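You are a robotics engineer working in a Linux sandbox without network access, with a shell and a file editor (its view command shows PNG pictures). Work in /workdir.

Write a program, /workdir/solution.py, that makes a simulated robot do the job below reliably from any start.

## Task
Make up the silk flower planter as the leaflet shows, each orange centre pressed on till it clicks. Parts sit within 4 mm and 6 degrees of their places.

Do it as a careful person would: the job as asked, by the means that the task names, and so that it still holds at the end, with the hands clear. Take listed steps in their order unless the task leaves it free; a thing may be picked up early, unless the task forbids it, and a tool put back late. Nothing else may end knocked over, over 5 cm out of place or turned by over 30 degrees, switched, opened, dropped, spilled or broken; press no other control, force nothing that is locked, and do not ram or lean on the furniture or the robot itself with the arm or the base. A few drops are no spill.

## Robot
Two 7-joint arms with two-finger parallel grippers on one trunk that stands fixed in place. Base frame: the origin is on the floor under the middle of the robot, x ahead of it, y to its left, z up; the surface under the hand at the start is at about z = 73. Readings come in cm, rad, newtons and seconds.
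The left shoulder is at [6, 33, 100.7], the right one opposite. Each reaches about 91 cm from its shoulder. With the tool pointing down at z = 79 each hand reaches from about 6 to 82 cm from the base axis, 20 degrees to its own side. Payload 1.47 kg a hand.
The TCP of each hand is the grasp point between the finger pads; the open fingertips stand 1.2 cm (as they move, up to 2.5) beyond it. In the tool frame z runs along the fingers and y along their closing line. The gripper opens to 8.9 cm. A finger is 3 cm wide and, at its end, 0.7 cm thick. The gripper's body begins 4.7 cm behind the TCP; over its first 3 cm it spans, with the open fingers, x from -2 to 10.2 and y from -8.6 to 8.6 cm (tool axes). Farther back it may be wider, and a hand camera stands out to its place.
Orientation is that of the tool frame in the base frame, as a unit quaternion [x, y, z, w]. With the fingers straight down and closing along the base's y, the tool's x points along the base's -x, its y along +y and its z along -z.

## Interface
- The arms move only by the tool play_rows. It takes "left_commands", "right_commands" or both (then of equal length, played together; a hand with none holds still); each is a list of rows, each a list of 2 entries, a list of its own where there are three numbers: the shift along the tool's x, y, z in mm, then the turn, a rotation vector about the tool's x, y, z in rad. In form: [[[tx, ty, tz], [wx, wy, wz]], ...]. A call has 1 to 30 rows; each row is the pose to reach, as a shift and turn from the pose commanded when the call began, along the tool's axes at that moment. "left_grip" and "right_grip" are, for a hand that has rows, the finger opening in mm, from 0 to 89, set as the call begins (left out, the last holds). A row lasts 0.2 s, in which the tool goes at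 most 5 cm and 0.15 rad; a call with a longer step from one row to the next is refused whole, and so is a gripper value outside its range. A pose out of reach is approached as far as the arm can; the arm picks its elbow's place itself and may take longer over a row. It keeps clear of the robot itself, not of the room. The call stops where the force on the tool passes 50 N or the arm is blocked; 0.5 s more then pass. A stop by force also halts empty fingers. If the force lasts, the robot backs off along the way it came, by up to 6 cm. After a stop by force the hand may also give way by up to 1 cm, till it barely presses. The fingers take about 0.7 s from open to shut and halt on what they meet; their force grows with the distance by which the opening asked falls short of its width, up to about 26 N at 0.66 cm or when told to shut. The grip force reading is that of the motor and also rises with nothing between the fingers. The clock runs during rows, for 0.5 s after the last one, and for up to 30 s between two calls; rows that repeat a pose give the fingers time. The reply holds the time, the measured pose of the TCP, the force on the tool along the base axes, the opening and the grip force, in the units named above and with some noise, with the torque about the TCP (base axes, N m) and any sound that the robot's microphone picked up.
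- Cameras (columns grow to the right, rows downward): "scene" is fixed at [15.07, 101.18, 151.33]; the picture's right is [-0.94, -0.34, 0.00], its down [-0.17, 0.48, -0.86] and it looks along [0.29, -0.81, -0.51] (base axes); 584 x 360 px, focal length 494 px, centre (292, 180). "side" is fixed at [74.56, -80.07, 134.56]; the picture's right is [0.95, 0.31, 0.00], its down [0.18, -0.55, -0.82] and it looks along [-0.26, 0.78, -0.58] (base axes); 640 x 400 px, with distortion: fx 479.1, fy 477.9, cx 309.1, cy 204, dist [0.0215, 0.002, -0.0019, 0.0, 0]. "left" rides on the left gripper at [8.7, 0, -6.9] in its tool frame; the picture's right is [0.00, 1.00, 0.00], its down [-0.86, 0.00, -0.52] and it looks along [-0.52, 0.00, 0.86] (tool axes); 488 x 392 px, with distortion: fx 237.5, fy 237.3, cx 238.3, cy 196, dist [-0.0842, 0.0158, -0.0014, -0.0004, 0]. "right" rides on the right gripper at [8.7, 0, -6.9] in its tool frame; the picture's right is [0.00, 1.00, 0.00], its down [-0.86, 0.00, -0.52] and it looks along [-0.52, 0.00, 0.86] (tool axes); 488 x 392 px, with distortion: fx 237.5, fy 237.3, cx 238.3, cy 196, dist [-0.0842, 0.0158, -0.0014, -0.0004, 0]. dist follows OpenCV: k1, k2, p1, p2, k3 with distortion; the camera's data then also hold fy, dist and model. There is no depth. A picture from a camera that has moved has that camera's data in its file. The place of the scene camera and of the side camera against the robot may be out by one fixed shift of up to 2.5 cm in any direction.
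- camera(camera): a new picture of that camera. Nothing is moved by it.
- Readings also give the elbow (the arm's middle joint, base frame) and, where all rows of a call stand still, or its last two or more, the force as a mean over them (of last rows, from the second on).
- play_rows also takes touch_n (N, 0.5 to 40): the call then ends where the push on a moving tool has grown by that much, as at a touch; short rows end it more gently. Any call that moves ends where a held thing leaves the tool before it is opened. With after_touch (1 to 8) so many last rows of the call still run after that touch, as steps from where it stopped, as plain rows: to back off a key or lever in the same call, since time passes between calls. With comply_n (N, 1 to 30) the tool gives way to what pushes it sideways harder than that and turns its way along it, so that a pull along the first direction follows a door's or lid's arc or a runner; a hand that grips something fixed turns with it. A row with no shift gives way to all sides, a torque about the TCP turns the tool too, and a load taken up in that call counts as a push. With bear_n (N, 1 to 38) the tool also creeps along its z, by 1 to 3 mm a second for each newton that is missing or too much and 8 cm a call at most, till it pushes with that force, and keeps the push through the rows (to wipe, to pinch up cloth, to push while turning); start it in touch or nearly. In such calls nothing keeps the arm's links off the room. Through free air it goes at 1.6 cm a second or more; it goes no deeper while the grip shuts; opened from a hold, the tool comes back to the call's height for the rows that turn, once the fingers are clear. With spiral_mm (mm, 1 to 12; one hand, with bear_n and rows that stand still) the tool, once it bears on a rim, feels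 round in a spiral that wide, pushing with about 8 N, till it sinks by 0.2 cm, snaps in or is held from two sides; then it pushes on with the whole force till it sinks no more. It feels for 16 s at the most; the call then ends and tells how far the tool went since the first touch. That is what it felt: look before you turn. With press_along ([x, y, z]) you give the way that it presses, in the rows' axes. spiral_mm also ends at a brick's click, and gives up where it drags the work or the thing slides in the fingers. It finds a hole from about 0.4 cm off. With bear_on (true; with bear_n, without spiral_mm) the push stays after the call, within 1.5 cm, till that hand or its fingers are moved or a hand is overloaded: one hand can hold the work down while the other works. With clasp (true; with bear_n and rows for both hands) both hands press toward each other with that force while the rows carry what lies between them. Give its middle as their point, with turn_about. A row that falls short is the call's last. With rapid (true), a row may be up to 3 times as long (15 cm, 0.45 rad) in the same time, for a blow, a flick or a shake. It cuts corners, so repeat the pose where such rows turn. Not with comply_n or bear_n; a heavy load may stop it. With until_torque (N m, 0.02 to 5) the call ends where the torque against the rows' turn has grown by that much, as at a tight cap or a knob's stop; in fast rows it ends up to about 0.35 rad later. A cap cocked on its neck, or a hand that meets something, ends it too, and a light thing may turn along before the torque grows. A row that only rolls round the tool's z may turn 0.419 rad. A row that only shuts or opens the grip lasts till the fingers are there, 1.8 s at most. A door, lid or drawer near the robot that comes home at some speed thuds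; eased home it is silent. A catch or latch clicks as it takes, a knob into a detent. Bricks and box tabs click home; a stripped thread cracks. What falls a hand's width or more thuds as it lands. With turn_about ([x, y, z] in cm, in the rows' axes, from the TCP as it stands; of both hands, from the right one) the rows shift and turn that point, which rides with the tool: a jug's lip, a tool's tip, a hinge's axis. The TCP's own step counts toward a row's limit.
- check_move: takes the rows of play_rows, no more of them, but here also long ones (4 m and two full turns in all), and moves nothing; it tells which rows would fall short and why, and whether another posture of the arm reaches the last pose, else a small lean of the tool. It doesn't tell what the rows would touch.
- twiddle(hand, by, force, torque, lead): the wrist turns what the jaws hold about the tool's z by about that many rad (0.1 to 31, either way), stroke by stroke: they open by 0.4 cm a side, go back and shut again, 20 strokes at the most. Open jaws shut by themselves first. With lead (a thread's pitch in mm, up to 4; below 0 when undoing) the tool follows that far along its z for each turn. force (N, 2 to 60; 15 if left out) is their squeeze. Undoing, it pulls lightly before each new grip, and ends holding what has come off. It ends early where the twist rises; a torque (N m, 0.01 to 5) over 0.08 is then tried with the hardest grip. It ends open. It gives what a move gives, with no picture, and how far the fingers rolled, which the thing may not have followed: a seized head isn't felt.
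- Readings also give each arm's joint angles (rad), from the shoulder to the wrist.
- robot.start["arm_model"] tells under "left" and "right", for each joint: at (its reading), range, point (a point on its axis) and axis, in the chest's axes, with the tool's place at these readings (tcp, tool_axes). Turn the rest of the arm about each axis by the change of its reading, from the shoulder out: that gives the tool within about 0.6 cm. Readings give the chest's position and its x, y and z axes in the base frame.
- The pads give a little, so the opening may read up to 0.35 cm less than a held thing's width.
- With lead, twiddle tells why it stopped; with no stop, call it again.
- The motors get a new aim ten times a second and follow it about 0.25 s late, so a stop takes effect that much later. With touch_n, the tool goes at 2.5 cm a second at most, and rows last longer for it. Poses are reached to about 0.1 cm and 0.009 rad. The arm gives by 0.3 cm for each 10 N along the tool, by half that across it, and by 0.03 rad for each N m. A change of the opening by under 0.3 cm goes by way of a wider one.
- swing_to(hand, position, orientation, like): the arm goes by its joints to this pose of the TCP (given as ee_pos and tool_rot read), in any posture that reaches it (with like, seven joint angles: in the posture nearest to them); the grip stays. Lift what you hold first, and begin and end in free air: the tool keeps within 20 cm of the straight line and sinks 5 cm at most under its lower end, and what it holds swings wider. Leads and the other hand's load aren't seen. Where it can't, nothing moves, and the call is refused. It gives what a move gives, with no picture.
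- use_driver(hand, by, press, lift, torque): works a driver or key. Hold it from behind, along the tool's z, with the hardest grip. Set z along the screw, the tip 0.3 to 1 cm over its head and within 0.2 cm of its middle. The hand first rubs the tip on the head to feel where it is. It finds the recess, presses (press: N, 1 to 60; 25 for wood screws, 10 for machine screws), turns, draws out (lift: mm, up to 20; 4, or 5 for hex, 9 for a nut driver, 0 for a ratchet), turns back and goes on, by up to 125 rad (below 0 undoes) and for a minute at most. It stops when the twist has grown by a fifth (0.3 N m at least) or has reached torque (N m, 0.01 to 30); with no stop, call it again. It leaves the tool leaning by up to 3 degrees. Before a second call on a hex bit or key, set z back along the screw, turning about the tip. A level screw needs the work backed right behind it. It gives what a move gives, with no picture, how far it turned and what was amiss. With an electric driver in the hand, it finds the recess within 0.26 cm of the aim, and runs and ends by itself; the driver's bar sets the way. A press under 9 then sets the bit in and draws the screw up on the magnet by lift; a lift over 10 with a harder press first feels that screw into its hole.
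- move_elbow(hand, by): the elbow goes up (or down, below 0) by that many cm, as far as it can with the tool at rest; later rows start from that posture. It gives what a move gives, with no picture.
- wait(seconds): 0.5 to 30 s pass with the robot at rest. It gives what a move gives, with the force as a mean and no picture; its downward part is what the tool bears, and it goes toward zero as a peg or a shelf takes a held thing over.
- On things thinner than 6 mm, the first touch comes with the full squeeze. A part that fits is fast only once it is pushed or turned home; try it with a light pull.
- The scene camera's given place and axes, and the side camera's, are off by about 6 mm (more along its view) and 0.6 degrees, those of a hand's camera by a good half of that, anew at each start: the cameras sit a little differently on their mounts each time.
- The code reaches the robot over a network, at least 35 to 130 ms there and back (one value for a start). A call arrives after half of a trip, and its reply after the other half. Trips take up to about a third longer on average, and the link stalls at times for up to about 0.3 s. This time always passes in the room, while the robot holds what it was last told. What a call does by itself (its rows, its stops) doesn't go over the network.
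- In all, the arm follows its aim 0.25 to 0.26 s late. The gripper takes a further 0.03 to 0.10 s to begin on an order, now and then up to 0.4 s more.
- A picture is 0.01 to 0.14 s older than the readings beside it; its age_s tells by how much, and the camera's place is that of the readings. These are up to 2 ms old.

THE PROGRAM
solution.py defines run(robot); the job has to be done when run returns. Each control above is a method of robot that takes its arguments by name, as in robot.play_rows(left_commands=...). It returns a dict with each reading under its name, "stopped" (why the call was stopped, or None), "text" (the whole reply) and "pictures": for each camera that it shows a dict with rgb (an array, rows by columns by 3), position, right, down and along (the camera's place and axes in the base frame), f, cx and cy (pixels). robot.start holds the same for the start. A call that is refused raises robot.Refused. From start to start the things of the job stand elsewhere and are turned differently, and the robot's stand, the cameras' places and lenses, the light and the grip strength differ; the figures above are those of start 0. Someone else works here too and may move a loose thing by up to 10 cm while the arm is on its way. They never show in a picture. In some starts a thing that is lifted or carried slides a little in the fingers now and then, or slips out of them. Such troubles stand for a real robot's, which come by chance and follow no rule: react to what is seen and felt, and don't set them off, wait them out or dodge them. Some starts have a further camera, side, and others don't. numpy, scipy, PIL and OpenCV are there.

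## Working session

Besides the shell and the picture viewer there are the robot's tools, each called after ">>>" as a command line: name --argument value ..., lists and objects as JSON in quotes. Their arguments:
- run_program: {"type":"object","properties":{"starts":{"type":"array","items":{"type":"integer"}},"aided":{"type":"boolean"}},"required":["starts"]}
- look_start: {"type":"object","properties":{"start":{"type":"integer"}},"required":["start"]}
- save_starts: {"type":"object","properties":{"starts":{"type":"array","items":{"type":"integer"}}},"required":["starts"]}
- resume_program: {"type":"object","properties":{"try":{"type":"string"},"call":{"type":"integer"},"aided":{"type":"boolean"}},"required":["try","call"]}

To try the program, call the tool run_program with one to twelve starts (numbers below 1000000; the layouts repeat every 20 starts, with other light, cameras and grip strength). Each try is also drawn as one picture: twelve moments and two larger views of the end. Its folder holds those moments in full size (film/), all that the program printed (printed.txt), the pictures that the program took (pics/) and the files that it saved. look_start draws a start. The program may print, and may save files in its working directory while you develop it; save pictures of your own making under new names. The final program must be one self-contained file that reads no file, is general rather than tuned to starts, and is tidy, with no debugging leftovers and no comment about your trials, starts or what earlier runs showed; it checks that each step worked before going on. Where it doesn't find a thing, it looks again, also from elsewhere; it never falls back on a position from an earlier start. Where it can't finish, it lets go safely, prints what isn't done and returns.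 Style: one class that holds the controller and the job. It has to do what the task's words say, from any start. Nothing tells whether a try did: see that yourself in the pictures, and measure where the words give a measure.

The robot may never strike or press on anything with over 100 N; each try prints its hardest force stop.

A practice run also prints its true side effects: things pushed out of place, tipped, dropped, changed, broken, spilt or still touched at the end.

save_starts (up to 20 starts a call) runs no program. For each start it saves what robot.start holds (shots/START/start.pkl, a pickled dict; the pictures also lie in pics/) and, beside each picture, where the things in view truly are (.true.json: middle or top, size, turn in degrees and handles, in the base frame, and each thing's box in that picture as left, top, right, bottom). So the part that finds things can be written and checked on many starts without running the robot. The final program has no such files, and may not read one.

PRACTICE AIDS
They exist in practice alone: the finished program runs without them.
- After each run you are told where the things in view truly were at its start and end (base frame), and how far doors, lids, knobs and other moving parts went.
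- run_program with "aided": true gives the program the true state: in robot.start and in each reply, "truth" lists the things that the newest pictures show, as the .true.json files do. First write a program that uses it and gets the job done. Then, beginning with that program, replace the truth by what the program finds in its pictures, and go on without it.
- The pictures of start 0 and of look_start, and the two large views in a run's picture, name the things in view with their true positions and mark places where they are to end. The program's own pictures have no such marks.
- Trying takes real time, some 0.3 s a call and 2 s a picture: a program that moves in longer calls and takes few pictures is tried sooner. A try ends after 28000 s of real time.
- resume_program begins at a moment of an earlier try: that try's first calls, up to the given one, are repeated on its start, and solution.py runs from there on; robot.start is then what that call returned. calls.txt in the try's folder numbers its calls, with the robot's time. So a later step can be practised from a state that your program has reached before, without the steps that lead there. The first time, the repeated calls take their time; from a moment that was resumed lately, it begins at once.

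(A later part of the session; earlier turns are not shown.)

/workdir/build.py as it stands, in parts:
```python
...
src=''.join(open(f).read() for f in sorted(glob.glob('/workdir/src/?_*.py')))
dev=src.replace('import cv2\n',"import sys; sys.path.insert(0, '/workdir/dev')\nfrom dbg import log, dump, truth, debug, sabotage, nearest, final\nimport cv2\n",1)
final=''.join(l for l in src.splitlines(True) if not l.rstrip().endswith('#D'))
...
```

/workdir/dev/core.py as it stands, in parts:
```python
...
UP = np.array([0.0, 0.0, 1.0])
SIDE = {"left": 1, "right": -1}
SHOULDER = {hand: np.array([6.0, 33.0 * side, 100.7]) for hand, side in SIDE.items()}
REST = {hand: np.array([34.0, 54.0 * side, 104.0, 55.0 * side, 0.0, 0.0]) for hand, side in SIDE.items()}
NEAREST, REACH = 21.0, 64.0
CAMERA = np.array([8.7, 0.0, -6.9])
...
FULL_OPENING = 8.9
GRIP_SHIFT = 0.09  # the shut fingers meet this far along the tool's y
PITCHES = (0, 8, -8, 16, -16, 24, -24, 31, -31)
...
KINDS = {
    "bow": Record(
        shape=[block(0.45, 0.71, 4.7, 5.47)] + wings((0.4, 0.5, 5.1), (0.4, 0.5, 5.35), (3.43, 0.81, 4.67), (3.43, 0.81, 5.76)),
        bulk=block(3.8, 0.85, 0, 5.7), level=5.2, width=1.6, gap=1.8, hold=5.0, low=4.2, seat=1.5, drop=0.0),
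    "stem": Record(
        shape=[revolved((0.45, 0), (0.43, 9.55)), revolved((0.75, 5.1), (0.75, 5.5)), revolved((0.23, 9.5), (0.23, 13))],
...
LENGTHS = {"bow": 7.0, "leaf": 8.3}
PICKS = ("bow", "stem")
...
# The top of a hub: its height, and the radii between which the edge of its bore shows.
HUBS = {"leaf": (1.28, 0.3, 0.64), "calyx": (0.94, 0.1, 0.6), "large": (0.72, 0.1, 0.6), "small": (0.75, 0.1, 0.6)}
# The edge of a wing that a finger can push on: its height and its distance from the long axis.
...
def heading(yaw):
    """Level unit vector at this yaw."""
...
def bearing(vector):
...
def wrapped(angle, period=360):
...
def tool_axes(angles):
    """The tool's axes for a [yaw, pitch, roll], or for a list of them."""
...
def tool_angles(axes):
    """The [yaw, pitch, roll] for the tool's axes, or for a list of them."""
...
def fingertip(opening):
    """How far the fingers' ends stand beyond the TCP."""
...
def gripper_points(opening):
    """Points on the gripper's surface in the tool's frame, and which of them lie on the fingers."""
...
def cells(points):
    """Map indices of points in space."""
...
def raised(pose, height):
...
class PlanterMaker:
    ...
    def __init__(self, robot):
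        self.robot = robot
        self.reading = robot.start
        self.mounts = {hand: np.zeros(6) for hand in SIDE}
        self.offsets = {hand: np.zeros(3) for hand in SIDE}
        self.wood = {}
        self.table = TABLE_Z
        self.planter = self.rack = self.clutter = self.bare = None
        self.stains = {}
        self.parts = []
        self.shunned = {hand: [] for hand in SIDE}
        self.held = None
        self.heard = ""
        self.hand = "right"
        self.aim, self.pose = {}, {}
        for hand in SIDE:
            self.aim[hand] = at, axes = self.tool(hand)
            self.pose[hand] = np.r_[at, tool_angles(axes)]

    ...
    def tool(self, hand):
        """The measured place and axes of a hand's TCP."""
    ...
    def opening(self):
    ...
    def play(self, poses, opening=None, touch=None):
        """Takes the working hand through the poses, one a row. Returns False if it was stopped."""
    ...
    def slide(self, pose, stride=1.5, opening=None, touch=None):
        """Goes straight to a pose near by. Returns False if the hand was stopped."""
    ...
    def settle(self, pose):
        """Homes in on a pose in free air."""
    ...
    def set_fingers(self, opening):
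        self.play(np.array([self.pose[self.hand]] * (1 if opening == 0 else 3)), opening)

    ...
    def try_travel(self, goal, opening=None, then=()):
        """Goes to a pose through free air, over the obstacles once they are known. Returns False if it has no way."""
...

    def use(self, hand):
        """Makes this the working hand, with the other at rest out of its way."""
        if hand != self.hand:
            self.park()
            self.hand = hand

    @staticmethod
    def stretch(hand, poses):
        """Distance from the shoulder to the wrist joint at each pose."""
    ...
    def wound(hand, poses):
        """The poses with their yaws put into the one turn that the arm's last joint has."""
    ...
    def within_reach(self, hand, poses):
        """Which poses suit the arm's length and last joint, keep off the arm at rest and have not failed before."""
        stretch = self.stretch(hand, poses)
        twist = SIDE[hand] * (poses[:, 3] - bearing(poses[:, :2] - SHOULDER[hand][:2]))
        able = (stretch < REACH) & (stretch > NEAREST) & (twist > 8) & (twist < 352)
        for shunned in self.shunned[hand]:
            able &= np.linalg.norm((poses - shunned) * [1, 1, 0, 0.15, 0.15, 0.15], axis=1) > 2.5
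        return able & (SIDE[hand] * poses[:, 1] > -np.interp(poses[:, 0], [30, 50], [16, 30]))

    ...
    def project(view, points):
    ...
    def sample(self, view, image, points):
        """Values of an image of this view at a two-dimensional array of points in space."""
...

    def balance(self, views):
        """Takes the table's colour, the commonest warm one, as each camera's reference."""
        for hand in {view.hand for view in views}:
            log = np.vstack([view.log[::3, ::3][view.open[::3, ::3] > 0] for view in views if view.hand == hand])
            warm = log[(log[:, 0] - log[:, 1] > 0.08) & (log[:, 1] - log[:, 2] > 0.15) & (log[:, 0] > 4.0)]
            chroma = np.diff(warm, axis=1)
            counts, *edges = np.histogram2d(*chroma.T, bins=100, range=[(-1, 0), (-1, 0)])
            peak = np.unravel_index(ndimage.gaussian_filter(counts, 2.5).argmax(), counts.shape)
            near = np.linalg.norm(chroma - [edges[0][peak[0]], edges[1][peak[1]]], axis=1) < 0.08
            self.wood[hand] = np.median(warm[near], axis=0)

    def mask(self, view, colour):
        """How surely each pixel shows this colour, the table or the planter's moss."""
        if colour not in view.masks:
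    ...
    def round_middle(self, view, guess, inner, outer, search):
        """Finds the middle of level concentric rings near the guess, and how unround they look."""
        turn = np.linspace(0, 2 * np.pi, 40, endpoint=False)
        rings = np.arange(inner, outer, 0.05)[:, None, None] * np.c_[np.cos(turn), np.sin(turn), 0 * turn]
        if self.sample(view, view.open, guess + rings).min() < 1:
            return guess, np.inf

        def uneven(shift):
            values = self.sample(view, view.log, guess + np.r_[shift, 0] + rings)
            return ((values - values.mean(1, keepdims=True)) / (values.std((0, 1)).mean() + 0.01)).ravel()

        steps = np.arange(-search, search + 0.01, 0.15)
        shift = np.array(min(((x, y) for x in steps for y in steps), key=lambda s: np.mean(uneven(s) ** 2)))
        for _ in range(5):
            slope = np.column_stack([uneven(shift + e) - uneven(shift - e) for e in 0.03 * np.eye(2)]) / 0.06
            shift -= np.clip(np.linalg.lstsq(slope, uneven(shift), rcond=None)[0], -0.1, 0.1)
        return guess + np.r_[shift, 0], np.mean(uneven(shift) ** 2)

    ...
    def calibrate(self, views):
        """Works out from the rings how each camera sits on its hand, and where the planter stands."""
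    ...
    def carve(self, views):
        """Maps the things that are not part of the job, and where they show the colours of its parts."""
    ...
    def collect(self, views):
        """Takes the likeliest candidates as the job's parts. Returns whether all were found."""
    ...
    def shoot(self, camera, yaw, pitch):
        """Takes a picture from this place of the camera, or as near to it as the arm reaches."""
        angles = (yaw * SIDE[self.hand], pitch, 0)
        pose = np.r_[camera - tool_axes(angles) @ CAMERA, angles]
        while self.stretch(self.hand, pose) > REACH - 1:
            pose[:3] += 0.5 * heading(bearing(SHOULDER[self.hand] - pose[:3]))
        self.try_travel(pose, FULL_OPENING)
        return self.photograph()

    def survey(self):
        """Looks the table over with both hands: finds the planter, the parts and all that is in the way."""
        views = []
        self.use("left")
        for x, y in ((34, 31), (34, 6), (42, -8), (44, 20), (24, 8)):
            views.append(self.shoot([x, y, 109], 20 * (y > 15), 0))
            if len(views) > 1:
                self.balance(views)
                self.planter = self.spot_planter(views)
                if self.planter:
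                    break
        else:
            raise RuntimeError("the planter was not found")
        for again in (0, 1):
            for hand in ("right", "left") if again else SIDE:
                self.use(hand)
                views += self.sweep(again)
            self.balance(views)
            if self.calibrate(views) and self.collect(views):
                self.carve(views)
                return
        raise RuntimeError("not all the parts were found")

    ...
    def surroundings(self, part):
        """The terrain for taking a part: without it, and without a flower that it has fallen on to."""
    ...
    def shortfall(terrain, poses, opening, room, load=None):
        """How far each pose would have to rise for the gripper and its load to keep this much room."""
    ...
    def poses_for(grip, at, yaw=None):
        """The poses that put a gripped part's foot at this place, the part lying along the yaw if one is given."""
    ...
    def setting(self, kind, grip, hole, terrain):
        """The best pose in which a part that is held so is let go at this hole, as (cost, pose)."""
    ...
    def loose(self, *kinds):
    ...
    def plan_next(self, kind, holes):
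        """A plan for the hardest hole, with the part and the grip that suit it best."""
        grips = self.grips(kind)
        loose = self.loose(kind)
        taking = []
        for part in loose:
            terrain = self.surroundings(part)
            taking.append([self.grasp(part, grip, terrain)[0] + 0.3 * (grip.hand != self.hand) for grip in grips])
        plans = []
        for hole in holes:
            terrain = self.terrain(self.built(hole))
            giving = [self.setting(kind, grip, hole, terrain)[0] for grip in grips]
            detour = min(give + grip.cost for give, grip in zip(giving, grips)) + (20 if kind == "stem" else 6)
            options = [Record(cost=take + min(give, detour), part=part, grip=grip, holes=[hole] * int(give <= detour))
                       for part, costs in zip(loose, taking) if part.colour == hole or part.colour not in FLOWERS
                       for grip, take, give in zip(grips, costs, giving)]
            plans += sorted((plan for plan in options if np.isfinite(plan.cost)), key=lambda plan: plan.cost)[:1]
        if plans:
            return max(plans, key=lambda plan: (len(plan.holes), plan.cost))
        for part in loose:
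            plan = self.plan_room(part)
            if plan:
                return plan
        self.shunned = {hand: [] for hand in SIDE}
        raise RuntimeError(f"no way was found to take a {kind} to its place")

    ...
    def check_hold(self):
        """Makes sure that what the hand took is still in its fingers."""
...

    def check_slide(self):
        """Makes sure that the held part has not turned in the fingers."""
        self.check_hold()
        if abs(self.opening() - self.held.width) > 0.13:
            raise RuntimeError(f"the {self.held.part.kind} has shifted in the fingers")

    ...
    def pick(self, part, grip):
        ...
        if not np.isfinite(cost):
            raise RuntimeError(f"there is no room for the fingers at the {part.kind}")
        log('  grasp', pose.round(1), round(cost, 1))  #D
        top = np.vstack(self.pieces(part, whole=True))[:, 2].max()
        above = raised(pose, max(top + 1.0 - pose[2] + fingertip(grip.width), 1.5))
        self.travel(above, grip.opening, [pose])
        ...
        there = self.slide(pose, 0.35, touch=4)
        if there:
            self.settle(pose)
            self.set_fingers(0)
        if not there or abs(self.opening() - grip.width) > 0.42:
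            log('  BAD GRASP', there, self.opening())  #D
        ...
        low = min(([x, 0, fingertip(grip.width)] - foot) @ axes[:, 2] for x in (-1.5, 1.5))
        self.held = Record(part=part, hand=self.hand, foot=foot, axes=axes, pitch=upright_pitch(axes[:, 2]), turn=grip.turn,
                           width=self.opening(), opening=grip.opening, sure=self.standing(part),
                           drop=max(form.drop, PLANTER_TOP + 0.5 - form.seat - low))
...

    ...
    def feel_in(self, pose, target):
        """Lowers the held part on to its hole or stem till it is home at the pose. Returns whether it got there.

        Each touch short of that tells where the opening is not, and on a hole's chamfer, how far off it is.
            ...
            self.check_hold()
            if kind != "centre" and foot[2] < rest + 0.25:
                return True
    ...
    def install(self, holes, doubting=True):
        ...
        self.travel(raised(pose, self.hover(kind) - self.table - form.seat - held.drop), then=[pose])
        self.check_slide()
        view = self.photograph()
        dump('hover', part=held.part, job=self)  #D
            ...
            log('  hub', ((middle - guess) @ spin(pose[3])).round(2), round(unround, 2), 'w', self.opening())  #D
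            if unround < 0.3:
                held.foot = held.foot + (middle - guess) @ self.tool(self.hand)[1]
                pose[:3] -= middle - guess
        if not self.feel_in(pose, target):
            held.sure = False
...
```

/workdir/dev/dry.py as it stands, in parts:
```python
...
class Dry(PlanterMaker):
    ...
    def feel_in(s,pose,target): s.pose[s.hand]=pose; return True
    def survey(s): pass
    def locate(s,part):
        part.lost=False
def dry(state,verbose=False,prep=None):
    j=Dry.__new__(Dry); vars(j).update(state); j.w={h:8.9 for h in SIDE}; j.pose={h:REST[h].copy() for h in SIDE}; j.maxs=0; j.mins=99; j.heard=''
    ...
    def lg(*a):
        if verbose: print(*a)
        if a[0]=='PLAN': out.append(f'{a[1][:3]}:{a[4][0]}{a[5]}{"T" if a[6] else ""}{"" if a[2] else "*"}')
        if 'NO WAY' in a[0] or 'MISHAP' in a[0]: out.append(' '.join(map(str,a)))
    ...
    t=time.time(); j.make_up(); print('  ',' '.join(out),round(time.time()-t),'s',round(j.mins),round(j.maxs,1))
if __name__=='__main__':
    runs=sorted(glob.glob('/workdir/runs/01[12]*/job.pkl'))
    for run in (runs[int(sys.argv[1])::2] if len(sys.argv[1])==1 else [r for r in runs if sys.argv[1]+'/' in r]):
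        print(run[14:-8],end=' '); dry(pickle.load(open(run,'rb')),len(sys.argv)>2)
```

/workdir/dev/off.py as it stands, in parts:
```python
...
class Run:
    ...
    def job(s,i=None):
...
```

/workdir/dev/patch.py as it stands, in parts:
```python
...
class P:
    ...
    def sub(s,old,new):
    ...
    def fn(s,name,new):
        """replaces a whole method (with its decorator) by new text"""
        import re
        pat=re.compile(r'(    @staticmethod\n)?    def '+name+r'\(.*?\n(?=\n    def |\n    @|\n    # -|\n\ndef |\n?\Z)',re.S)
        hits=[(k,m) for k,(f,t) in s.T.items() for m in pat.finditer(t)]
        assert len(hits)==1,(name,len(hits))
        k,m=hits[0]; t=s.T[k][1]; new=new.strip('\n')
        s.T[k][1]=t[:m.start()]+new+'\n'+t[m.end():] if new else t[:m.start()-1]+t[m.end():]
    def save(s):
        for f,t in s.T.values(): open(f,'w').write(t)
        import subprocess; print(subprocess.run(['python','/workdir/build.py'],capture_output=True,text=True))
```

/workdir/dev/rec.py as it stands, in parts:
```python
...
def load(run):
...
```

View /workdir/tmp/a.png

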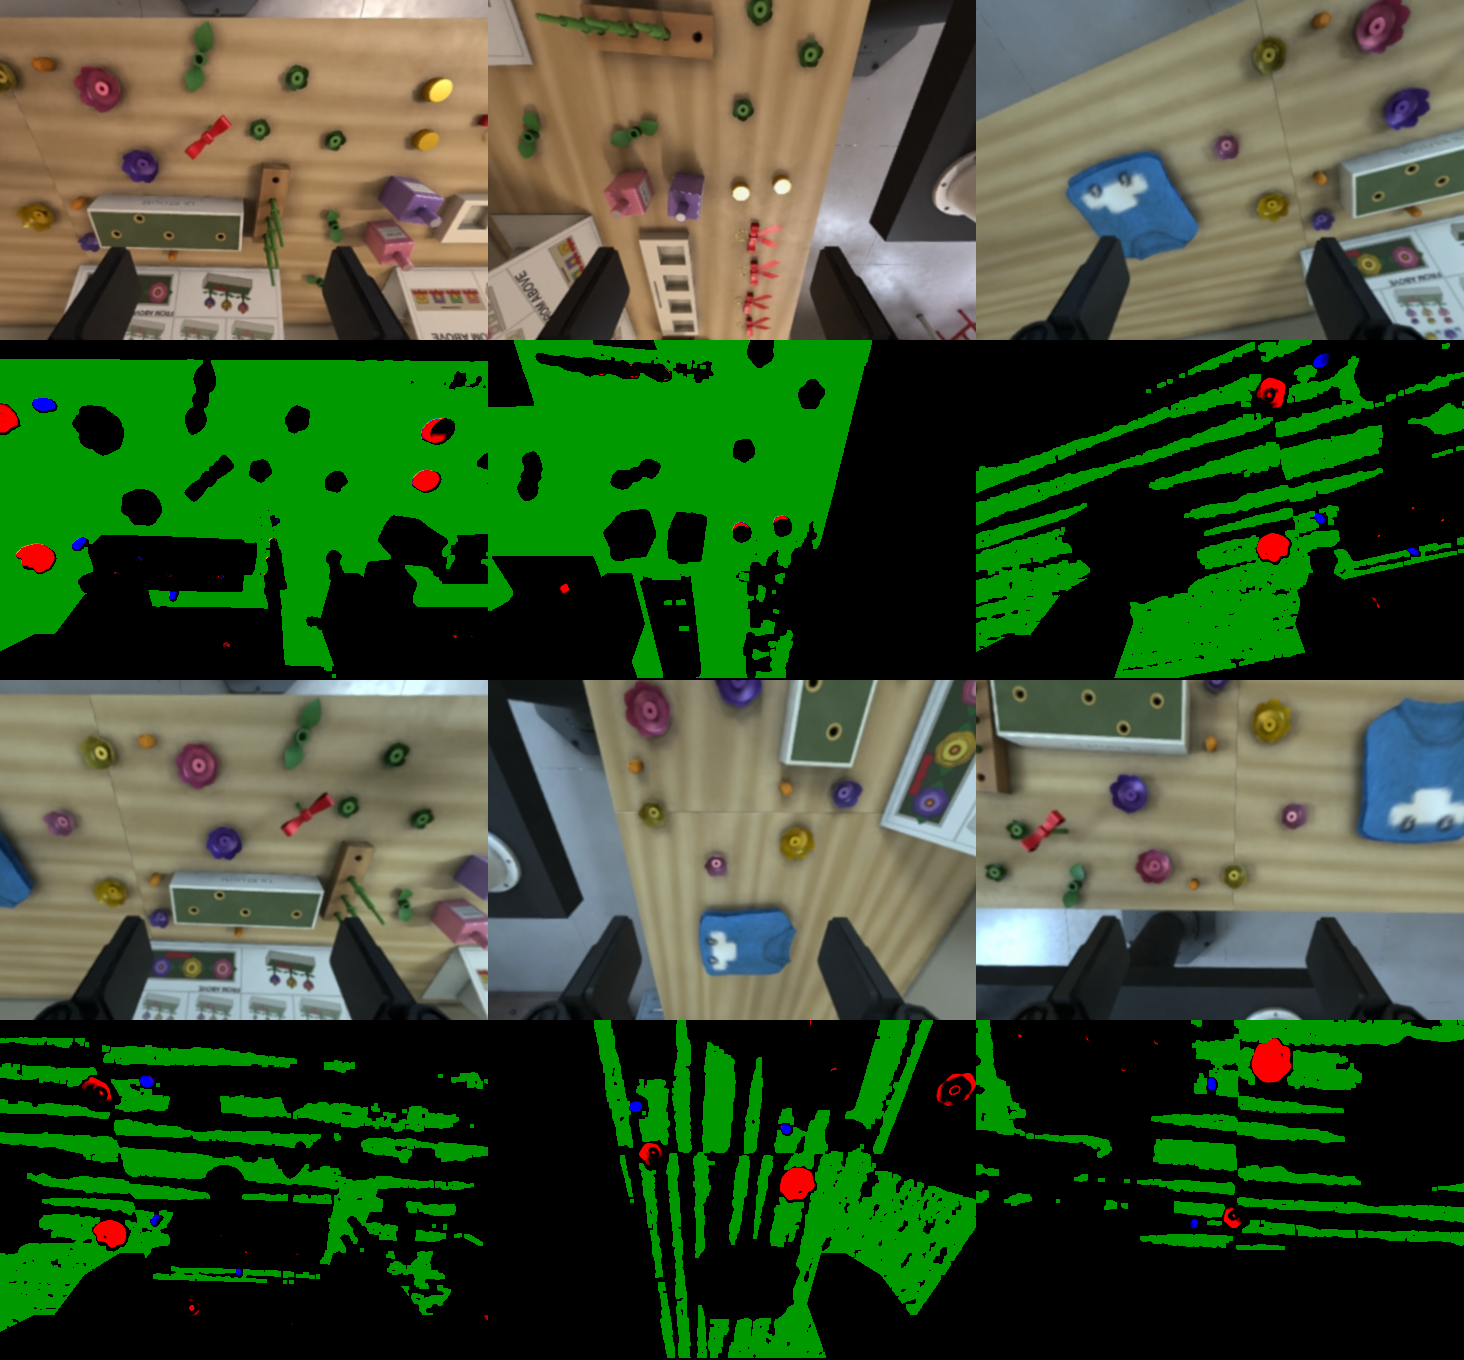

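```bash
cd /workdir; export OMP_NUM_THREADS=1 OPENBLAS_NUM_THREADS=1; cp -r src tmp/src_v3b; cat > tmp/p30.py <<'E'
import sys; sys.path.insert(0,'/workdir/dev')
from patch import P
p=P()
p.fn('balance','''    def balance(self, views):
        """Takes the commonest colour over the middle of the table as each camera's reference."""
        x, y = np.mgrid[32:70:0.5, -45:45:0.5]
        points = np.dstack([x, y, np.full_like(x, self.table)])
        for hand in {view.hand for view in views}:
            log = np.vstack([self.sample(view, view.log, points)[self.sample(view, view.open, points) == 1]
                             for view in views if view.hand == hand])
            chroma = np.diff(log, axis=1)
            counts, *edges = np.histogram2d(*chroma.T, bins=150, range=[(-1, 0.5), (-1, 0.5)])
            peak = np.unravel_index(ndimage.gaussian_filter(counts, 2.5).argmax(), counts.shape)
            near = np.linalg.norm(chroma - [edges[0][peak[0]], edges[1][peak[1]]], axis=1) < 0.08
            self.wood[hand] = np.median(log[near], axis=0)
''')
p.sub('''NEAREST, REACH =''','''REST_JOINTS = (-0.64, -0.43, 0.0, 2.25, 0.0, 1.3, -2.83)  # the elbow up, and the last joint ready for a whole turn
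NEAREST, REACH =''')
p.fn('park','''    def swivelled(self):
        """Whether the working arm's elbow has wandered so far round that its joints may reach their ends."""
        return abs(self.reading[self.hand + "_joint angles"][2]) > 0.9

    def swing_home(self):
        """Lifts the working hand and swings the arm by its joints into its posture of rest."""
        hand, pose = self.hand, self.pose[self.hand]
        if pose[2] < 102:
            self.slide(raised(pose, 102 - pose[2]), 3.0)
        at, axes = REST[hand][:3], tool_axes(REST[hand][3:])
        self.reading = self.robot.swing_to(hand=hand, position=(at + self.offsets[hand]).tolist(),
                                           orientation=Rotation.from_matrix(axes).as_quat().tolist(), like=list(REST_JOINTS))
        at, axes = self.tool(hand) if self.reading["stopped"] else (at, axes)
        self.pose[hand], self.aim[hand] = np.r_[at, tool_angles(axes)], (at, axes)

    def park(self):
        """Takes the working hand to rest, if need be by way of a pose nearer to its shoulder."""
        hand, pose = self.hand, self.pose[self.hand]
        if not self.try_travel(REST[hand], FULL_OPENING):
            outward = heading(bearing(pose[:3] - SHOULDER[hand]))
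            self.try_travel(np.r_[(SHOULDER[hand] + 42 * outward)[:2], 104, pose[3], 0, 0])
            self.swing_home()
        elif self.swivelled():
            self.swing_home()
''')
p.fn('use','''    def use(self, hand):
        """Makes this the working hand, in a good posture and with the other at rest out of its way."""
        if hand != self.hand or self.swivelled():
            self.park()
        self.hand = hand
''')
p.sub('''        twist = SIDE[hand] * (poses[:, 3] - bearing(poses[:, :2] - SHOULDER[hand][:2]))
        able = (stretch < REACH) & (stretch > NEAREST) & (twist > 8) & (twist < 352)
''','''        outward = poses[:, :2] - SHOULDER[hand][:2]
        forearm = np.c_[outward, -0.6 * np.linalg.norm(outward, axis=1)]
        twist = bearing(np.einsum("ni,nij->nj", forearm, tool_axes(poses[:, 3:])))
        able = (stretch < REACH) & (stretch > NEAREST) & (abs(twist) < 165)
''')
p.sub('''        views = []
        self.use("left")
        for x, y in''','''        views = []
        for self.hand in ("right", "left"):
            self.swing_home()
        for x, y in''')
p.sub('''        angles = (yaw * SIDE[self.hand], pitch, 0)
        pose = np.r_[camera''','''        self.use(self.hand)
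        angles = (yaw * SIDE[self.hand], pitch, 0)
        pose = np.r_[camera''')
p.save()
E
python tmp/p30.py; python build.py; cat > tmp/t36.py <<'E'
import sys; sys.path.insert(0,'/workdir/dev')
from off import *
rows=[]
for nm in sorted(glob.glob('/workdir/runs/016*')):
    for n,a,kw,r in load(nm):
        for h in SIDE:
            if a=='play_rows' and h+'_commands' in kw:
                J=r[h+'_joint angles']; ax=Rotation.from_quat(r[h+'_tool_rot']).as_matrix(); at=np.array(r[h+'_ee_pos'])
                if abs(J[2])<0.5:
                    o=at[:2]-SHOULDER[h][:2]; w=o-24.7*ax[:2,2]
                    rows.append([wrapped(np.degrees(J[6])+SIDE[h]*bearing(np.r_[q,-k*np.linalg.norm(q)]@ax)) for q in (o,w) for k in (0,0.3,0.45,0.6,0.8)]+[J[2]])
A=np.array(rows); print(np.percentile(A,[0,1,10,50,90,99,100],axis=0).round())
E
python tmp/t36.py
```

```text
CompletedProcess(args=['python', '/workdir/build.py'], returncode=0, stdout='1527 lines\n', stderr='')
1527 lines
[[-180. -180. -180. -180. -179. -179. -179. -180. -179. -180.   -0.]
 [-160. -163. -175. -171. -170. -166. -173. -173. -172. -170.   -0.]
 [-129. -129. -130. -130. -131. -129. -130. -131. -131. -131.   -0.]
 [  83.   83.   83.   83.   83.   83.   83.   83.   84.   84.    0.]
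 [ 143.  143.  143.  142.  142.  143.  142.  142.  142.  142.    0.]
 [ 169.  172.  171.  169.  166.  172.  170.  166.  166.  169.    0.]
 [ 180.  179.  180.  180.  179.  178.  180.  179.  179.  179.    0.]]
```

```bash
cd /workdir; export OMP_NUM_THREADS=1 OPENBLAS_NUM_THREADS=1; sed -i 's/J\[6\])+SIDE/J[6])-SIDE/' tmp/t36.py; python tmp/t36.py
```

```text
[[-19. -18. -20. -22. -26. -24. -29. -31. -34. -38.  -0.]
 [-15. -12. -12. -11. -12. -12. -11. -12. -12. -15.  -0.]
 [ -7.  -7.  -7.  -7.  -7.  -7.  -7.  -7.  -7.  -8.  -0.]
 [  2.   2.   2.   2.   1.   2.   1.   1.   1.   1.   0.]
 [ 13.  11.  10.  10.   9.  11.  10.   9.   9.   8.   0.]
 [ 49.  44.  40.  35.  26.  40.  34.  31.  26.  19.   0.]
 [ 83.  70.  62.  53.  38.  70.  57.  49.  41.  29.   0.]]
```

```bash
cd /workdir; export OMP_NUM_THREADS=1 OPENBLAS_NUM_THREADS=1; cat > tmp/p31.py <<'E'
import sys; sys.path.insert(0,'/workdir/dev')
from patch import P
p=P()
p.sub('-0.6 * np.linalg.norm(outward','-0.9 * np.linalg.norm(outward')
p.fn('grips','''    @staticmethod
    def grips(kind):
        """The ways to hold an upright part: by either hand at many pitches, and a long part also by its ends.

        A leaf pair can also be taken by its nearer wing, even askew, but only to be set down elsewhere.
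        Each grip tells where the foot lies in the tool's frame, and the part's yaw against the hand's.
        """
        form = KINDS[kind]
        flat = form.hold - form.low < 1.0
        holds = [Record(pitch=pitch, turn=0, width=form.width, opening=form.width + form.gap, wing=0.0,
                        aside=np.clip(pitch / 25, -0.8, 0.8) * flat, cost=abs(pitch) / (8 if flat else 14)) for pitch in PITCHES]
        if kind in LENGTHS:
            holds += [Record(**{**vars(hold), "turn": 90, "width": LENGTHS[kind], "cost": hold.cost + 3,
                                "opening": min(LENGTHS[kind] + 1.4, FULL_OPENING)}) for hold in holds]
        if kind == "leaf":
            holds = [hold for hold in holds if hold.turn or abs(hold.pitch) != 8]
            for hold in holds:
                if hold.pitch and not hold.turn:
                    hold.aside, hold.cost = 0.35 * np.sign(hold.pitch), hold.cost + 2
            holds += [Record(pitch=pitch, turn=turn, width=2.3, opening=4.4, wing=2.7 * np.sign(pitch), aside=0.8 * np.sign(pitch),
                             cost=8 + abs(turn) / 12) for pitch in (31, -31, 45, -45) for turn in (0, 25, -25)]
        for hold in holds:
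            cos, sin = np.cos(np.radians(hold.pitch)), np.sin(np.radians(hold.pitch))
            depth = (form.hold - form.low - (1.5 - abs(hold.aside)) * abs(sin)) / cos
            hold.foot = (np.array([hold.aside, GRIP_SHIFT, fingertip(hold.width) - depth])
                         + (hold.wing * heading(hold.turn) - form.hold * UP) @ tool_axes([0, hold.pitch, 0]))
        return [Record(**vars(hold), hand=hand, drop=form.drop) for hold in holds for hand in SIDE]
''')
p.sub('''            giving = [self.setting(kind, grip, hole, terrain)[0] for grip in grips]''',
'''            giving = [np.inf if grip.wing else self.setting(kind, grip, hole, terrain)[0] for grip in grips]''')
p.sub('''        if there:
            self.settle(pose)
            self.set_fingers(0)
''','''        if there:
            self.settle(pose)
            there = self.set_fingers(0)
''')
p.sub('''        self.play(np.array([self.pose[self.hand]] * (1 if''','''        return self.play(np.array([self.pose[self.hand]] * (1 if''')
p.sub('''turn=grip.turn,
                           width=self.opening()''','''turn=grip.turn * (not grip.wing),
                           width=self.opening()''')
p.fn('check_slide','''    def shifted(self):
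        """Whether the fingers' opening tells that the held part has turned in them."""
        self.check_hold()
        return abs(self.opening() - self.held.width) > (0.45 if self.held.part.kind == "leaf" else 0.13)
''')
p.sub('''        self.check_slide()
''','''        if self.shifted():
            raise RuntimeError(f"the {kind} has shifted in the fingers")
''')
p.sub('''            if abs(self.opening() - self.held.width) > 0.13:
                break''','''            if self.shifted():
                break''')
p.sub('''        """Lowers the held part on to its hole or stem till it is home at the pose. Returns whether it got there.
''','''        """Lowers the held part to the pose, or so far in that it will sink home by itself. Returns whether it did.
''')
p.sub('''        self.heard = ""
        for _ in range(16''','''        threaded = shoulder - 0.6 if kind == "leaf" else level - (2.2 if kind in PICKS else 0.8)
        self.heard = ""
        for _ in range(16''')
p.sub('foot[2] < rest + 0.25:','foot[2] < threaded:')
p.sub('''            if unround < 0.3:
                held.foot = held.foot + (middle - guess) @ self.tool(self.hand)[1]
                pose[:3] -= middle - guess
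''','''            slip = (middle - guess) * (unround < 0.3)
            if kind == "leaf" and unround < 0.55:
                slip = 0.8 * heading(pose[3]) * ((middle - guess) @ heading(pose[3]))
            held.foot = held.foot + slip @ self.tool(self.hand)[1]
            pose[:3] -= slip
''')
p.sub('"leaf": (1.28, 0.3, 0.64)','"leaf": (1.36, 0.3, 0.64)')
p.sub('guess + rings).min() < 1:','guess + rings).mean() < 0.93:')
p.sub('''            if self.calibrate(views) and self.collect(views):''','''            if self.calibrate(views) and self.collect(views) and (again or min(part.overlap for part in self.parts) > 0.65):''')
p.save()
E
python tmp/p31.py; python build.py; python dev/lint.py; cat > tmp/t37.py <<'E'
import sys; sys.path.insert(0,'/workdir/dev')
from off import *
core.log=lambda *a:None
for nm in sorted(glob.glob('/workdir/runs/01[26]*'))[int(sys.argv[1])::2]:
    r=Run(nm[14:])
    if not r.D: continue
    tag,call,n,st,kw=r.D[0]
    if tag!='survey': continue
    j=r.job(); j.planter=st['planter']; old=st['wood']
    views=[r.view(j,k) for k in range(n)]; j.balance(views)
    ok=j.calibrate(views) and j.collect(views)
    T=r.cams[0][1].get('truth')
    far=[(p.kind,p.colour,p.at[:2].round(1)) for p in j.parts if min(np.linalg.norm(p.at-q.at) for q in st['parts'])>0.5]
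    print(nm[-8:],ok,[(np.diff(j.wood[h])-np.diff(old[h])).round(2) for h in SIDE],[(p.kind,round(float(p.overlap),2)) for p in j.parts[-2:]],far,flush=True)
E
python tmp/t37.py 0 > tmp/o0 2>&1 & python tmp/t37.py 1 > tmp/o1 2>&1; wait; cat tmp/o0 tmp/o1
```

```text
CompletedProcess(args=['python', '/workdir/build.py'], returncode=0, stdout='1533 lines\n', stderr='')
1533 lines
undefined self. set() unused methods set()
undefined names set() unused set()
long lines [1248]
start309 True [array([0.01, 0.02], dtype=float32), array([0.  , 0.01], dtype=float32)] [('centre', 0.71), ('stem', 0.71)] []
start396 True [array([-0.  ,  0.01], dtype=float32), array([0.  , 0.01], dtype=float32)] [('stem', 0.72), ('centre', 0.72)] []
start424 True [array([-0., -0.], dtype=float32), array([0.  , 0.01], dtype=float32)] [('stem', 0.69), ('centre', 0.68)] []
start465 True [array([-0.,  0.], dtype=float32), array([0.11, 0.07], dtype=float32)] [('stem', 0.73), ('stem', 0.72)] [('small', 'yellow', array([ 36.7, -25. ]))]
start503 True [array([-0., -0.], dtype=float32), array([0.  , 0.01], dtype=float32)] [('stem', 0.67), ('stem', 0.63)] []
start330 True [array([-0.,  0.], dtype=float32), array([0., 0.], dtype=float32)] [('centre', 0.7), ('stem', 0.7)] []
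start419 True [array([-0., -0.], dtype=float32), array([0., 0.], dtype=float32)] [('stem', 0.71), ('stem', 0.68)] []
start448 True [array([0., 0.], dtype=float32), array([0.01, 0.01], dtype=float32)] [('stem', 0.68), ('centre', 0.66)] []
start487 True [array([-0.  , -0.01], dtype=float32), array([0.01, 0.01], dtype=float32)] [('stem', 0.72), ('stem', 0.7)] []
start520 True [array([0., 0.], dtype=float32), array([0.01, 0.01], dtype=float32)] [('centre', 0.71), ('stem', 0.69)] []
```

```bash
cd /workdir; export OMP_NUM_THREADS=1 OPENBLAS_NUM_THREADS=1; cat > tmp/p32.py <<'E'
import sys; sys.path.insert(0,'/workdir/dev')
from patch import P
p=P()
p.sub('''            if self.calibrate(views) and self.collect(views) and (again or min(part.overlap for part in self.parts) > 0.65):
                self.carve(views)
                return
''','''            if self.calibrate(views) and self.collect(views):
                if again or all(part.overlap > (0.68 if part.kind in HUBS else 0.55) for part in self.parts):
                    self.carve(views)
                    return
''')
p.save()
E
python tmp/p32.py; python - <<'E'
s=open('/workdir/dev/dry.py').read()
s=s.replace("    def survey(s): pass\n","    def survey(s): pass\n    def swivelled(s): return False\n    def swing_home(s): s.pose[s.hand]=REST[s.hand].copy()\n")
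s=s.replace('{"T" if a[6] else ""}','{"T" if a[6]==90 else "W%d"%a[6] if a[6] else ""}')
s=s[:s.index("if __name__")]+'''if __name__=='__main__':
    runs=sorted(glob.glob('/workdir/runs/'+sys.argv[1]+'*'))
    for run in runs[int(sys.argv[2])::2]:
        try: state=pickle.load(open(run+'/job.pkl','rb'))
        except FileNotFoundError:
            r=Run(run[14:])
            if not r.D: continue
            state=vars(r.job(0))
        print(run[14:],end=' '); dry(state,len(sys.argv)>3); sys.stdout.flush()
'''
open('/workdir/dev/dry.py','w').write(s)
E
python dev/dry.py '01[126]' 0 > tmp/o0 2>&1 & python dev/dry.py '01[126]' 1 > tmp/o1 2>&1; wait; cat tmp/o0 tmp/o1
```

```text
CompletedProcess(args=['python', '/workdir/build.py'], returncode=0, stdout='1534 lines\n', stderr='')
011_start0 The planter is made up.
   lar:r8* sma:r0* bow:r0 ste:r16 ste:r24 ste:l8 lea:r0 lea:r0 lea:l0 cal:r0 cal:r0 cal:l24 lar:r0 lar:r0 lar:r0 sma:r0 sma:r0 sma:r0 cen:r0 cen:r0 cen:r0 69 s 29 63.4
012_start112 The planter is made up.
   lar:l8* bow:l0 ste:l-8 ste:l0 ste:l0 lea:r0 lea:l0 lea:l0 cal:l0 cal:l0 cal:l0 lar:r-8 lar:r-8 lar:r0 sma:r0 sma:r0 sma:r0 cen:r0 cen:r0 cen:r0 49 s 23 63.9
012_start157 The planter is made up.
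   cal:l0* bow:l0 ste:l8 ste:l8 ste:l0 lea:l0 lea:l0 lea:l0 cal:l0 cal:l0 cal:l0 lar:r0 lar:r0 lar:r0 sma:r8 sma:r0 sma:r0 cen:l0 cen:r0 cen:r0 55 s 23 62.8
012_start21 The planter is made up.
   cen:r16* bow:r0 ste:r24 ste:l16 ste:l8 lea:l-16 lea:l0* lea:r0 lea:l-16* lea:r0 cal:l8 cal:r0 cal:l24 lar:r-16 lar:r16 lar:r0 sma:r16 sma:r0 sma:r0 cen:l8 cen:r0 cen:r0 64 s 32 63.6
012_start66 The planter is made up.
   lar:r0* cen:l0* bow:l0T ste:l8 ste:l8 ste:l0 lea:l0 lea:l16T* lea:r0 lea:l31 cal:l0 cal:l0 cal:l-8 lar:r0 lar:r0 lar:r0 sma:l0 sma:r0 sma:r0 cen:r0 cen:l0 cen:l0 72 s 22 64.1
016_start309 Stopped because no way was found to take a leaf to its place. Steps not done: leaf, calyx, large, small, centre.
   bow:r0 ste:r8 ste:l8 ste:l8 lea:r0 lea:l24T* lea:r0 MISHAP no way was found to take a leaf to its place MISHAP no way was found to take a leaf to its place MISHAP no way was found to take a leaf to its place MISHAP no way was found to take a leaf to its place MISHAP no way was found to take a leaf to its place MISHAP no way was found to take a leaf to its place 43 s 28 61.5
016_start396 The planter is made up.
   bow:l0 ste:l8 ste:l8 ste:l0 lea:l0 lea:l-16 lea:l0 cal:r0 cal:l0 cal:l8 lar:r-16 lar:r0 lar:r0 sma:r24 sma:r16 sma:r0 cen:l0 cen:r0 cen:r0 41 s 28 62.3
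016_start424 The planter is made up.
   bow:r0 ste:l16 ste:l8 ste:l0 lea:l-16 lea:l0 lea:l0* lea:r0 cal:l8 cal:l16 cal:l0 lar:r24 lar:l16 lar:r0 sma:r8 sma:r0 sma:l0 cen:l8 cen:r0 cen:l0 37 s 23 63.3
016_start465 Stopped because no way was found to take a small to its place. Steps not done: small, centre.
   cen:r0* bow:r0 ste:r8 ste:r8 ste:l0 lea:r0 lea:l-16 lea:l-16 cal:r0 cal:r0 cal:r0 lar:l0 lar:r0 lar:r0 sma:r8 sma:l0 MISHAP no way was found to take a small to its place MISHAP no way was found to take a small to its place MISHAP no way was found to take a small to its place MISHAP no way was found to take a small to its place MISHAP no way was found to take a small to its place MISHAP no way was found to take a small to its place 51 s 25 62.2
016_start503 The planter is made up.
   cal:l0* bow:l8 ste:l16 ste:l16 ste:l0 lea:l0 lea:l0 lea:l16 cal:l0 cal:l0 cal:l0 lar:l0 lar:r0 lar:r0 sma:l0 sma:l0 sma:l0 cen:l0 cen:l0 cen:r0 44 s 24 60.3
011_start15 The planter is made up.
   cen:r-31* bow:l-16T ste:l-8 ste:l8 ste:l0 lea:l0 lea:l0 lea:l16 cal:l0 cal:r0 cal:l16 lar:r-8 lar:r0 lar:r0 sma:r0 sma:r0 sma:r0 cen:r0 cen:r0 cen:r16 62 s 21 59.9
012_start134 The planter is made up.
   bow:r0 ste:r8 ste:r8 ste:l0 lea:l0 lea:l-16 lea:l16T* lea:r0 cal:r0 cal:r0 cal:l0 lar:r-16 lar:r0 lar:r0 sma:r0 sma:r0 sma:r0 cen:r0 cen:r0 cen:r-8 46 s 21 60.7
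012_start178 The planter is made up.
   bow:r0 ste:r8 ste:r16 ste:r-16 lea:r0 lea:r-31 lea:l0T* lea:l0 cal:r0 cal:r0 cal:l-31 lar:r0 lar:r0 lar:r0 sma:l0 sma:r0 sma:r0 cen:l0 cen:r0 cen:r0 50 s 23 63.6
012_start42 The planter is made up.
   sma:r0* bow:l-24 ste:l-8 ste:l8 ste:l0 lea:l0 lea:l0 lea:l-16 cal:l0 cal:r0 cal:l16 lar:r0 lar:r0 lar:r0 sma:r-16 sma:r0 sma:r0 cen:r0 cen:r0 cen:r24 61 s 21 63.6
012_start87 The planter is made up.
   bow:l0 ste:l16 ste:l8 ste:l0 lea:l-31 lea:l8T* lea:r0 lea:l24T* lea:r0 cal:l0 cal:r0 cal:l16 lar:r-16 lar:r0 lar:r0 sma:r8 sma:l0 sma:r0 cen:l0 cen:r0 cen:r16 62 s 27 63.9
016_start330 Stopped because no way was found to take a leaf to its place. Steps not done: leaf, calyx, large, small, centre.
   bow:l0 ste:r8 ste:r8 ste:l0 lea:r0 lea:r0 MISHAP no way was found to take a leaf to its place MISHAP no way was found to take a leaf to its place MISHAP no way was found to take a leaf to its place MISHAP no way was found to take a leaf to its place MISHAP no way was found to take a leaf to its place MISHAP no way was found to take a leaf to its place 37 s 32 62.8
016_start419 The planter is made up.
   cal:l0* bow:l0 ste:l8 ste:l-8 ste:l0 lea:l0 lea:l0 lea:l0 cal:l0 cal:l0 cal:l0 lar:l8 lar:l0 lar:l0 sma:l0 sma:r0 sma:r0 cen:l0 cen:l0 cen:r0 45 s 24 62.6
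016_start448 The planter is made up.
   bow:r8 ste:r8 ste:r16 ste:r24 lea:r0 lea:r0 lea:l0 cal:r0 cal:r0 cal:r0 lar:r0 lar:r0 lar:r0 sma:r0 sma:r0 sma:r0 cen:r0 cen:r0 cen:r0 37 s 28 63.9
016_start487 The planter is made up.
   bow:l0 ste:l16 ste:l8 ste:l0 lea:l0 lea:l-31 lea:l16T* lea:r0 cal:l0 cal:r0 cal:l16 lar:r-16 lar:r0 lar:r0 sma:r8 sma:l0 sma:r0 cen:l0 cen:r0 cen:r24 44 s 28 63.9
016_start520 The planter is made up.
   lar:r8* sma:r0* bow:r0 ste:r16 ste:r24 ste:l8 lea:r0 lea:r0 lea:l0 cal:r0 cal:r0 cal:l24 lar:r0 lar:r0 lar:r0 sma:r0 sma:r0 sma:r0 cen:r0 cen:r0 cen:r0 52 s 29 63.5
```

```bash
cd /workdir; export OMP_NUM_THREADS=1 OPENBLAS_NUM_THREADS=1; cat > tmp/t33.py <<'E'
import sys; sys.path.insert(0,'/workdir/dev')
from off import *
ims=[]
for nm in ('016_start309','016_start330'):
    r=Run(nm); j=r.job(len(r.D)-1); j.held=None
    for p in j.loose('leaf'):
        T=j.surroundings(p); print(nm,p.at,bearing(p.axes[:,0]))
        for g in j.grips('leaf'):
            if g.hand=='left' and g.wing:
                P=j.wound('left',j.poses_for(g,p.at,bearing(p.axes[:,0]))); P=P[[np.argmin(j.stretch('left',P))]]
                pts,f=gripper_points(g.opening); w=P[0,:3]+pts@tool_axes(P[0,3:]).T; d=np.where(f,T[0][cells(w)],T[1][cells(w)]+.3)-w[:,2]
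                print(g.pitch,g.turn,P[0],j.stretch('left',raised(P,3.5)),j.within_reach('left',P),j.shortfall(T,P,g.opening,0),w[d.argmax()],pts[d.argmax()])
    H=j.clutter
    for x in (72,74,76,78,80,82): print(x,[int(H[cells(np.array([x,y]))]) for y in np.arange(12,24,0.5)])
    T=[]
    for k in range(r.D[0][2]):
        v=r.view(j,k); c=j.project(v,p.at)
        if 30<c[0]<460 and 30<c[1]<310:
            M=np.c_[3*np.eye(2),-3*c+[150,150]]
            t=cv2.warpAffine(np.clip(v.rgb*1.2,0,255).astype(np.uint8),M,(300,300),flags=cv2.INTER_CUBIC)
            for x in range(72,84,2):
                y=next((y for y in np.arange(p.at[1],5,-.25) if H[cells(np.array([x,y]))]>0),0)
                for z in (0,H[cells(np.array([x,y]))]): cv2.circle(t,tuple(np.rint(3*(j.project(v,np.array([x,y,73+z]))-c)+150).astype(int)),2,(255,0,0) if z else (0,0,255),-1)
            T.append(t)
    ims.append(np.hstack((T+[T[0]*0]*6)[:6]))
cv2.imwrite('/workdir/tmp/a.png',np.vstack(ims)[...,::-1])
E
python tmp/t33.py
```

```text
016_start309 [81.4  25.16 73.02] 8.446971637714505
31 0 [78.37 24.62 76.1   8.45 31.    0.  ] [54.16] [ True] [11.77] [79.65 19.64 78.32] [-1.6  -5.12 -1.63]
31 25 [ 78.35  24.79  76.1  343.45  31.     0.  ] [53.89] [ True] [7.27] [77.4  19.73 78.32] [-1.6  -5.12 -1.63]
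31 -25 [78.47 24.48 76.1  33.45 31.    0.  ] [56.71] [ True] [15.91] [81.88 19.35 79.18] [-1.6  -6.16 -2.63]
-31 0 [ 78.35  24.8   76.1  188.45 -31.     0.  ] [54.1] [ True] [11.34] [79.45 19.26 78.75] [ 1.6   5.64 -2.13]
-31 25 [ 78.4   24.96  76.1  163.45 -31.     0.  ] [53.93] [ True] [6.77] [77.45 19.9  78.32] [ 1.6   5.12 -1.63]
-31 -25 [ 78.37  24.63  76.1  213.45 -31.     0.  ] [56.58] [ True] [15.56] [81.92 18.35 80.04] [ 1.6   7.2  -3.63]
45 0 [77.8  24.54 76.01  8.45 45.    0.  ] [50.69] [ True] [9.65] [78.8  20.03 77.94] [-1.6  -4.6  -1.13]
45 25 [ 77.79  24.95  76.01 343.45  45.     0.  ] [50.4] [ True] [4.3] [76.31 20.05 78.3 ] [-1.6  -5.12 -1.63]
45 -25 [77.98 24.16 76.01 33.45 45.    0.  ] [53.9] [ True] [14.09] [80.77 18.62 79.  ] [-1.6  -6.16 -2.63]
-45 0 [ 77.77  24.71  76.01 188.45 -45.     0.  ] [50.64] [ True] [9.3] [78.5  19.65 78.3 ] [ 1.6   5.12 -1.63]
-45 25 [ 77.84  25.13  76.01 163.45 -45.     0.  ] [50.44] [ True] [3.44] [75.87 19.83 78.65] [ 1.6   5.64 -2.13]
-45 -25 [ 77.88  24.31  76.01 213.45 -45.     0.  ] [53.77] [ True] [13.74] [80.66 18.14 79.36] [ 1.6   6.68 -3.13]
72 [0, 0, 0, 0, 0, 0, 0, 0, 0, 0, 0, 0, 0, 0, 0, 0, 0, 0, 0, 0, 0, 0, 0, 0]
74 [4, 4, 4, 4, 4, 4, 4, 4, 4, 4, 4, 4, 4, 4, 4, 3, 0, 0, 0, 0, 0, 0, 0, 0]
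76 [8, 8, 8, 8, 8, 8, 8, 8, 8, 8, 8, 8, 8, 8, 8, 7, 0, 0, 0, 0, 0, 0, 0, 0]
78 [12, 12, 12, 12, 12, 12, 12, 12, 12, 12, 12, 12, 12, 12, 12, 11, 0, 0, 0, 0, 0, 0, 0, 0]
80 [16, 16, 16, 16, 16, 16, 16, 16, 16, 16, 16, 16, 16, 16, 16, 15, 0, 0, 0, 0, 0, 0, 0, 0]
82 [20, 20, 20, 20, 20, 20, 20, 20, 20, 20, 20, 20, 20, 20, 20, 19, 0, 0, 0, 0, 0, 0, 0, 0]
016_start330 [76.4  20.29 73.03] 178.3074403176247
31 0 [73.32 20.3  76.12 -1.69 31.    0.  ] [49.56] [ True] [0.7] [73.97 15.67 77.91] [-1.6  -4.6  -1.13]
31 25 [ 73.32  20.46  76.12 333.31  31.     0.  ] [49.85] [ True] [8.79] [62.75 27.35 75.82] [10.9  1.4 -6.2]
31 -25 [73.39 20.14 76.12 23.31 31.    0.  ] [51.58] [ True] [4.27] [75.9  15.65 78.34] [-1.6  -5.12 -1.63]
-31 0 [ 73.32  20.48  76.12 178.31 -31.     0.  ] [49.53] [ True] [0.7] [73.97 15.85 77.91] [ 1.6   4.6  -1.13]
-31 25 [ 73.4   20.62  76.12 153.31 -31.     0.  ] [49.91] [ True] [1.26] [66.16 26.95 80.34] [-5.8  -2.4  -8.42]
-31 -25 [ 73.31  20.31  76.12 203.31 -31.     0.  ] [51.46] [ True] [3.77] [75.83 15.82 78.34] [ 1.6   5.12 -1.63]
45 0 [72.73 20.31 76.02 -1.69 45.    0.  ] [46.13] [ True] [2.89] [65.26 25.74 78.72] [ 3.49  5.2  -7.3 ]
45 25 [ 72.8   20.73  76.02 333.31  45.     0.  ] [46.45] [ True] [11.91] [62.62 27.41 72.7 ] [10.9  1.4 -6.2]
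45 -25 [72.85 19.91 76.02 23.31 45.    0.  ] [48.55] [ True] [2.65] [74.98 15.82 77.96] [-1.6  -4.6  -1.13]
-45 0 [ 72.74  20.49  76.02 178.31 -45.     0.  ] [46.1] [ True] [3.58] [64.59 25.94 79.03] [-3.75 -5.2  -8.  ]
-45 25 [ 72.88  20.89  76.02 153.31 -45.     0.  ] [46.51] [ True] [5.72] [64.07 28.   78.89] [-5.8  -2.4  -9.85]
-45 -25 [ 72.78  20.08  76.02 203.31 -45.     0.  ] [48.44] [ True] [2.22] [74.38 15.76 77.39] [ 0.8   4.6  -1.13]
72 [0, 0, 0, 0, 0, 0, 0, 0, 0, 0, 0, 0, 0, 0, 0, 0, 0, 0, 0, 0, 0, 0, 0, 0]
74 [4, 4, 4, 4, 4, 4, 4, 3, 2, 0, 0, 0, 0, 0, 0, 0, 0, 0, 0, 0, 0, 0, 0, 0]
76 [8, 8, 8, 8, 8, 8, 8, 7, 6, 0, 0, 0, 0, 0, 0, 0, 0, 0, 0, 0, 0, 0, 0, 0]
78 [12, 12, 12, 12, 12, 12, 12, 11, 10, 0, 0, 0, 0, 0, 0, 0, 0, 0, 0, 0, 0, 0, 0, 0]
80 [16, 16, 16, 16, 16, 16, 16, 15, 14, 0, 0, 0, 0, 0, 0, 0, 0, 0, 0, 0, 0, 0, 0, 0]
82 [20, 20, 20, 20, 20, 20, 20, 19, 18, 0, 0, 0, 0, 0, 0, 0, 0, 0, 0, 0, 0, 0, 0, 0]
```

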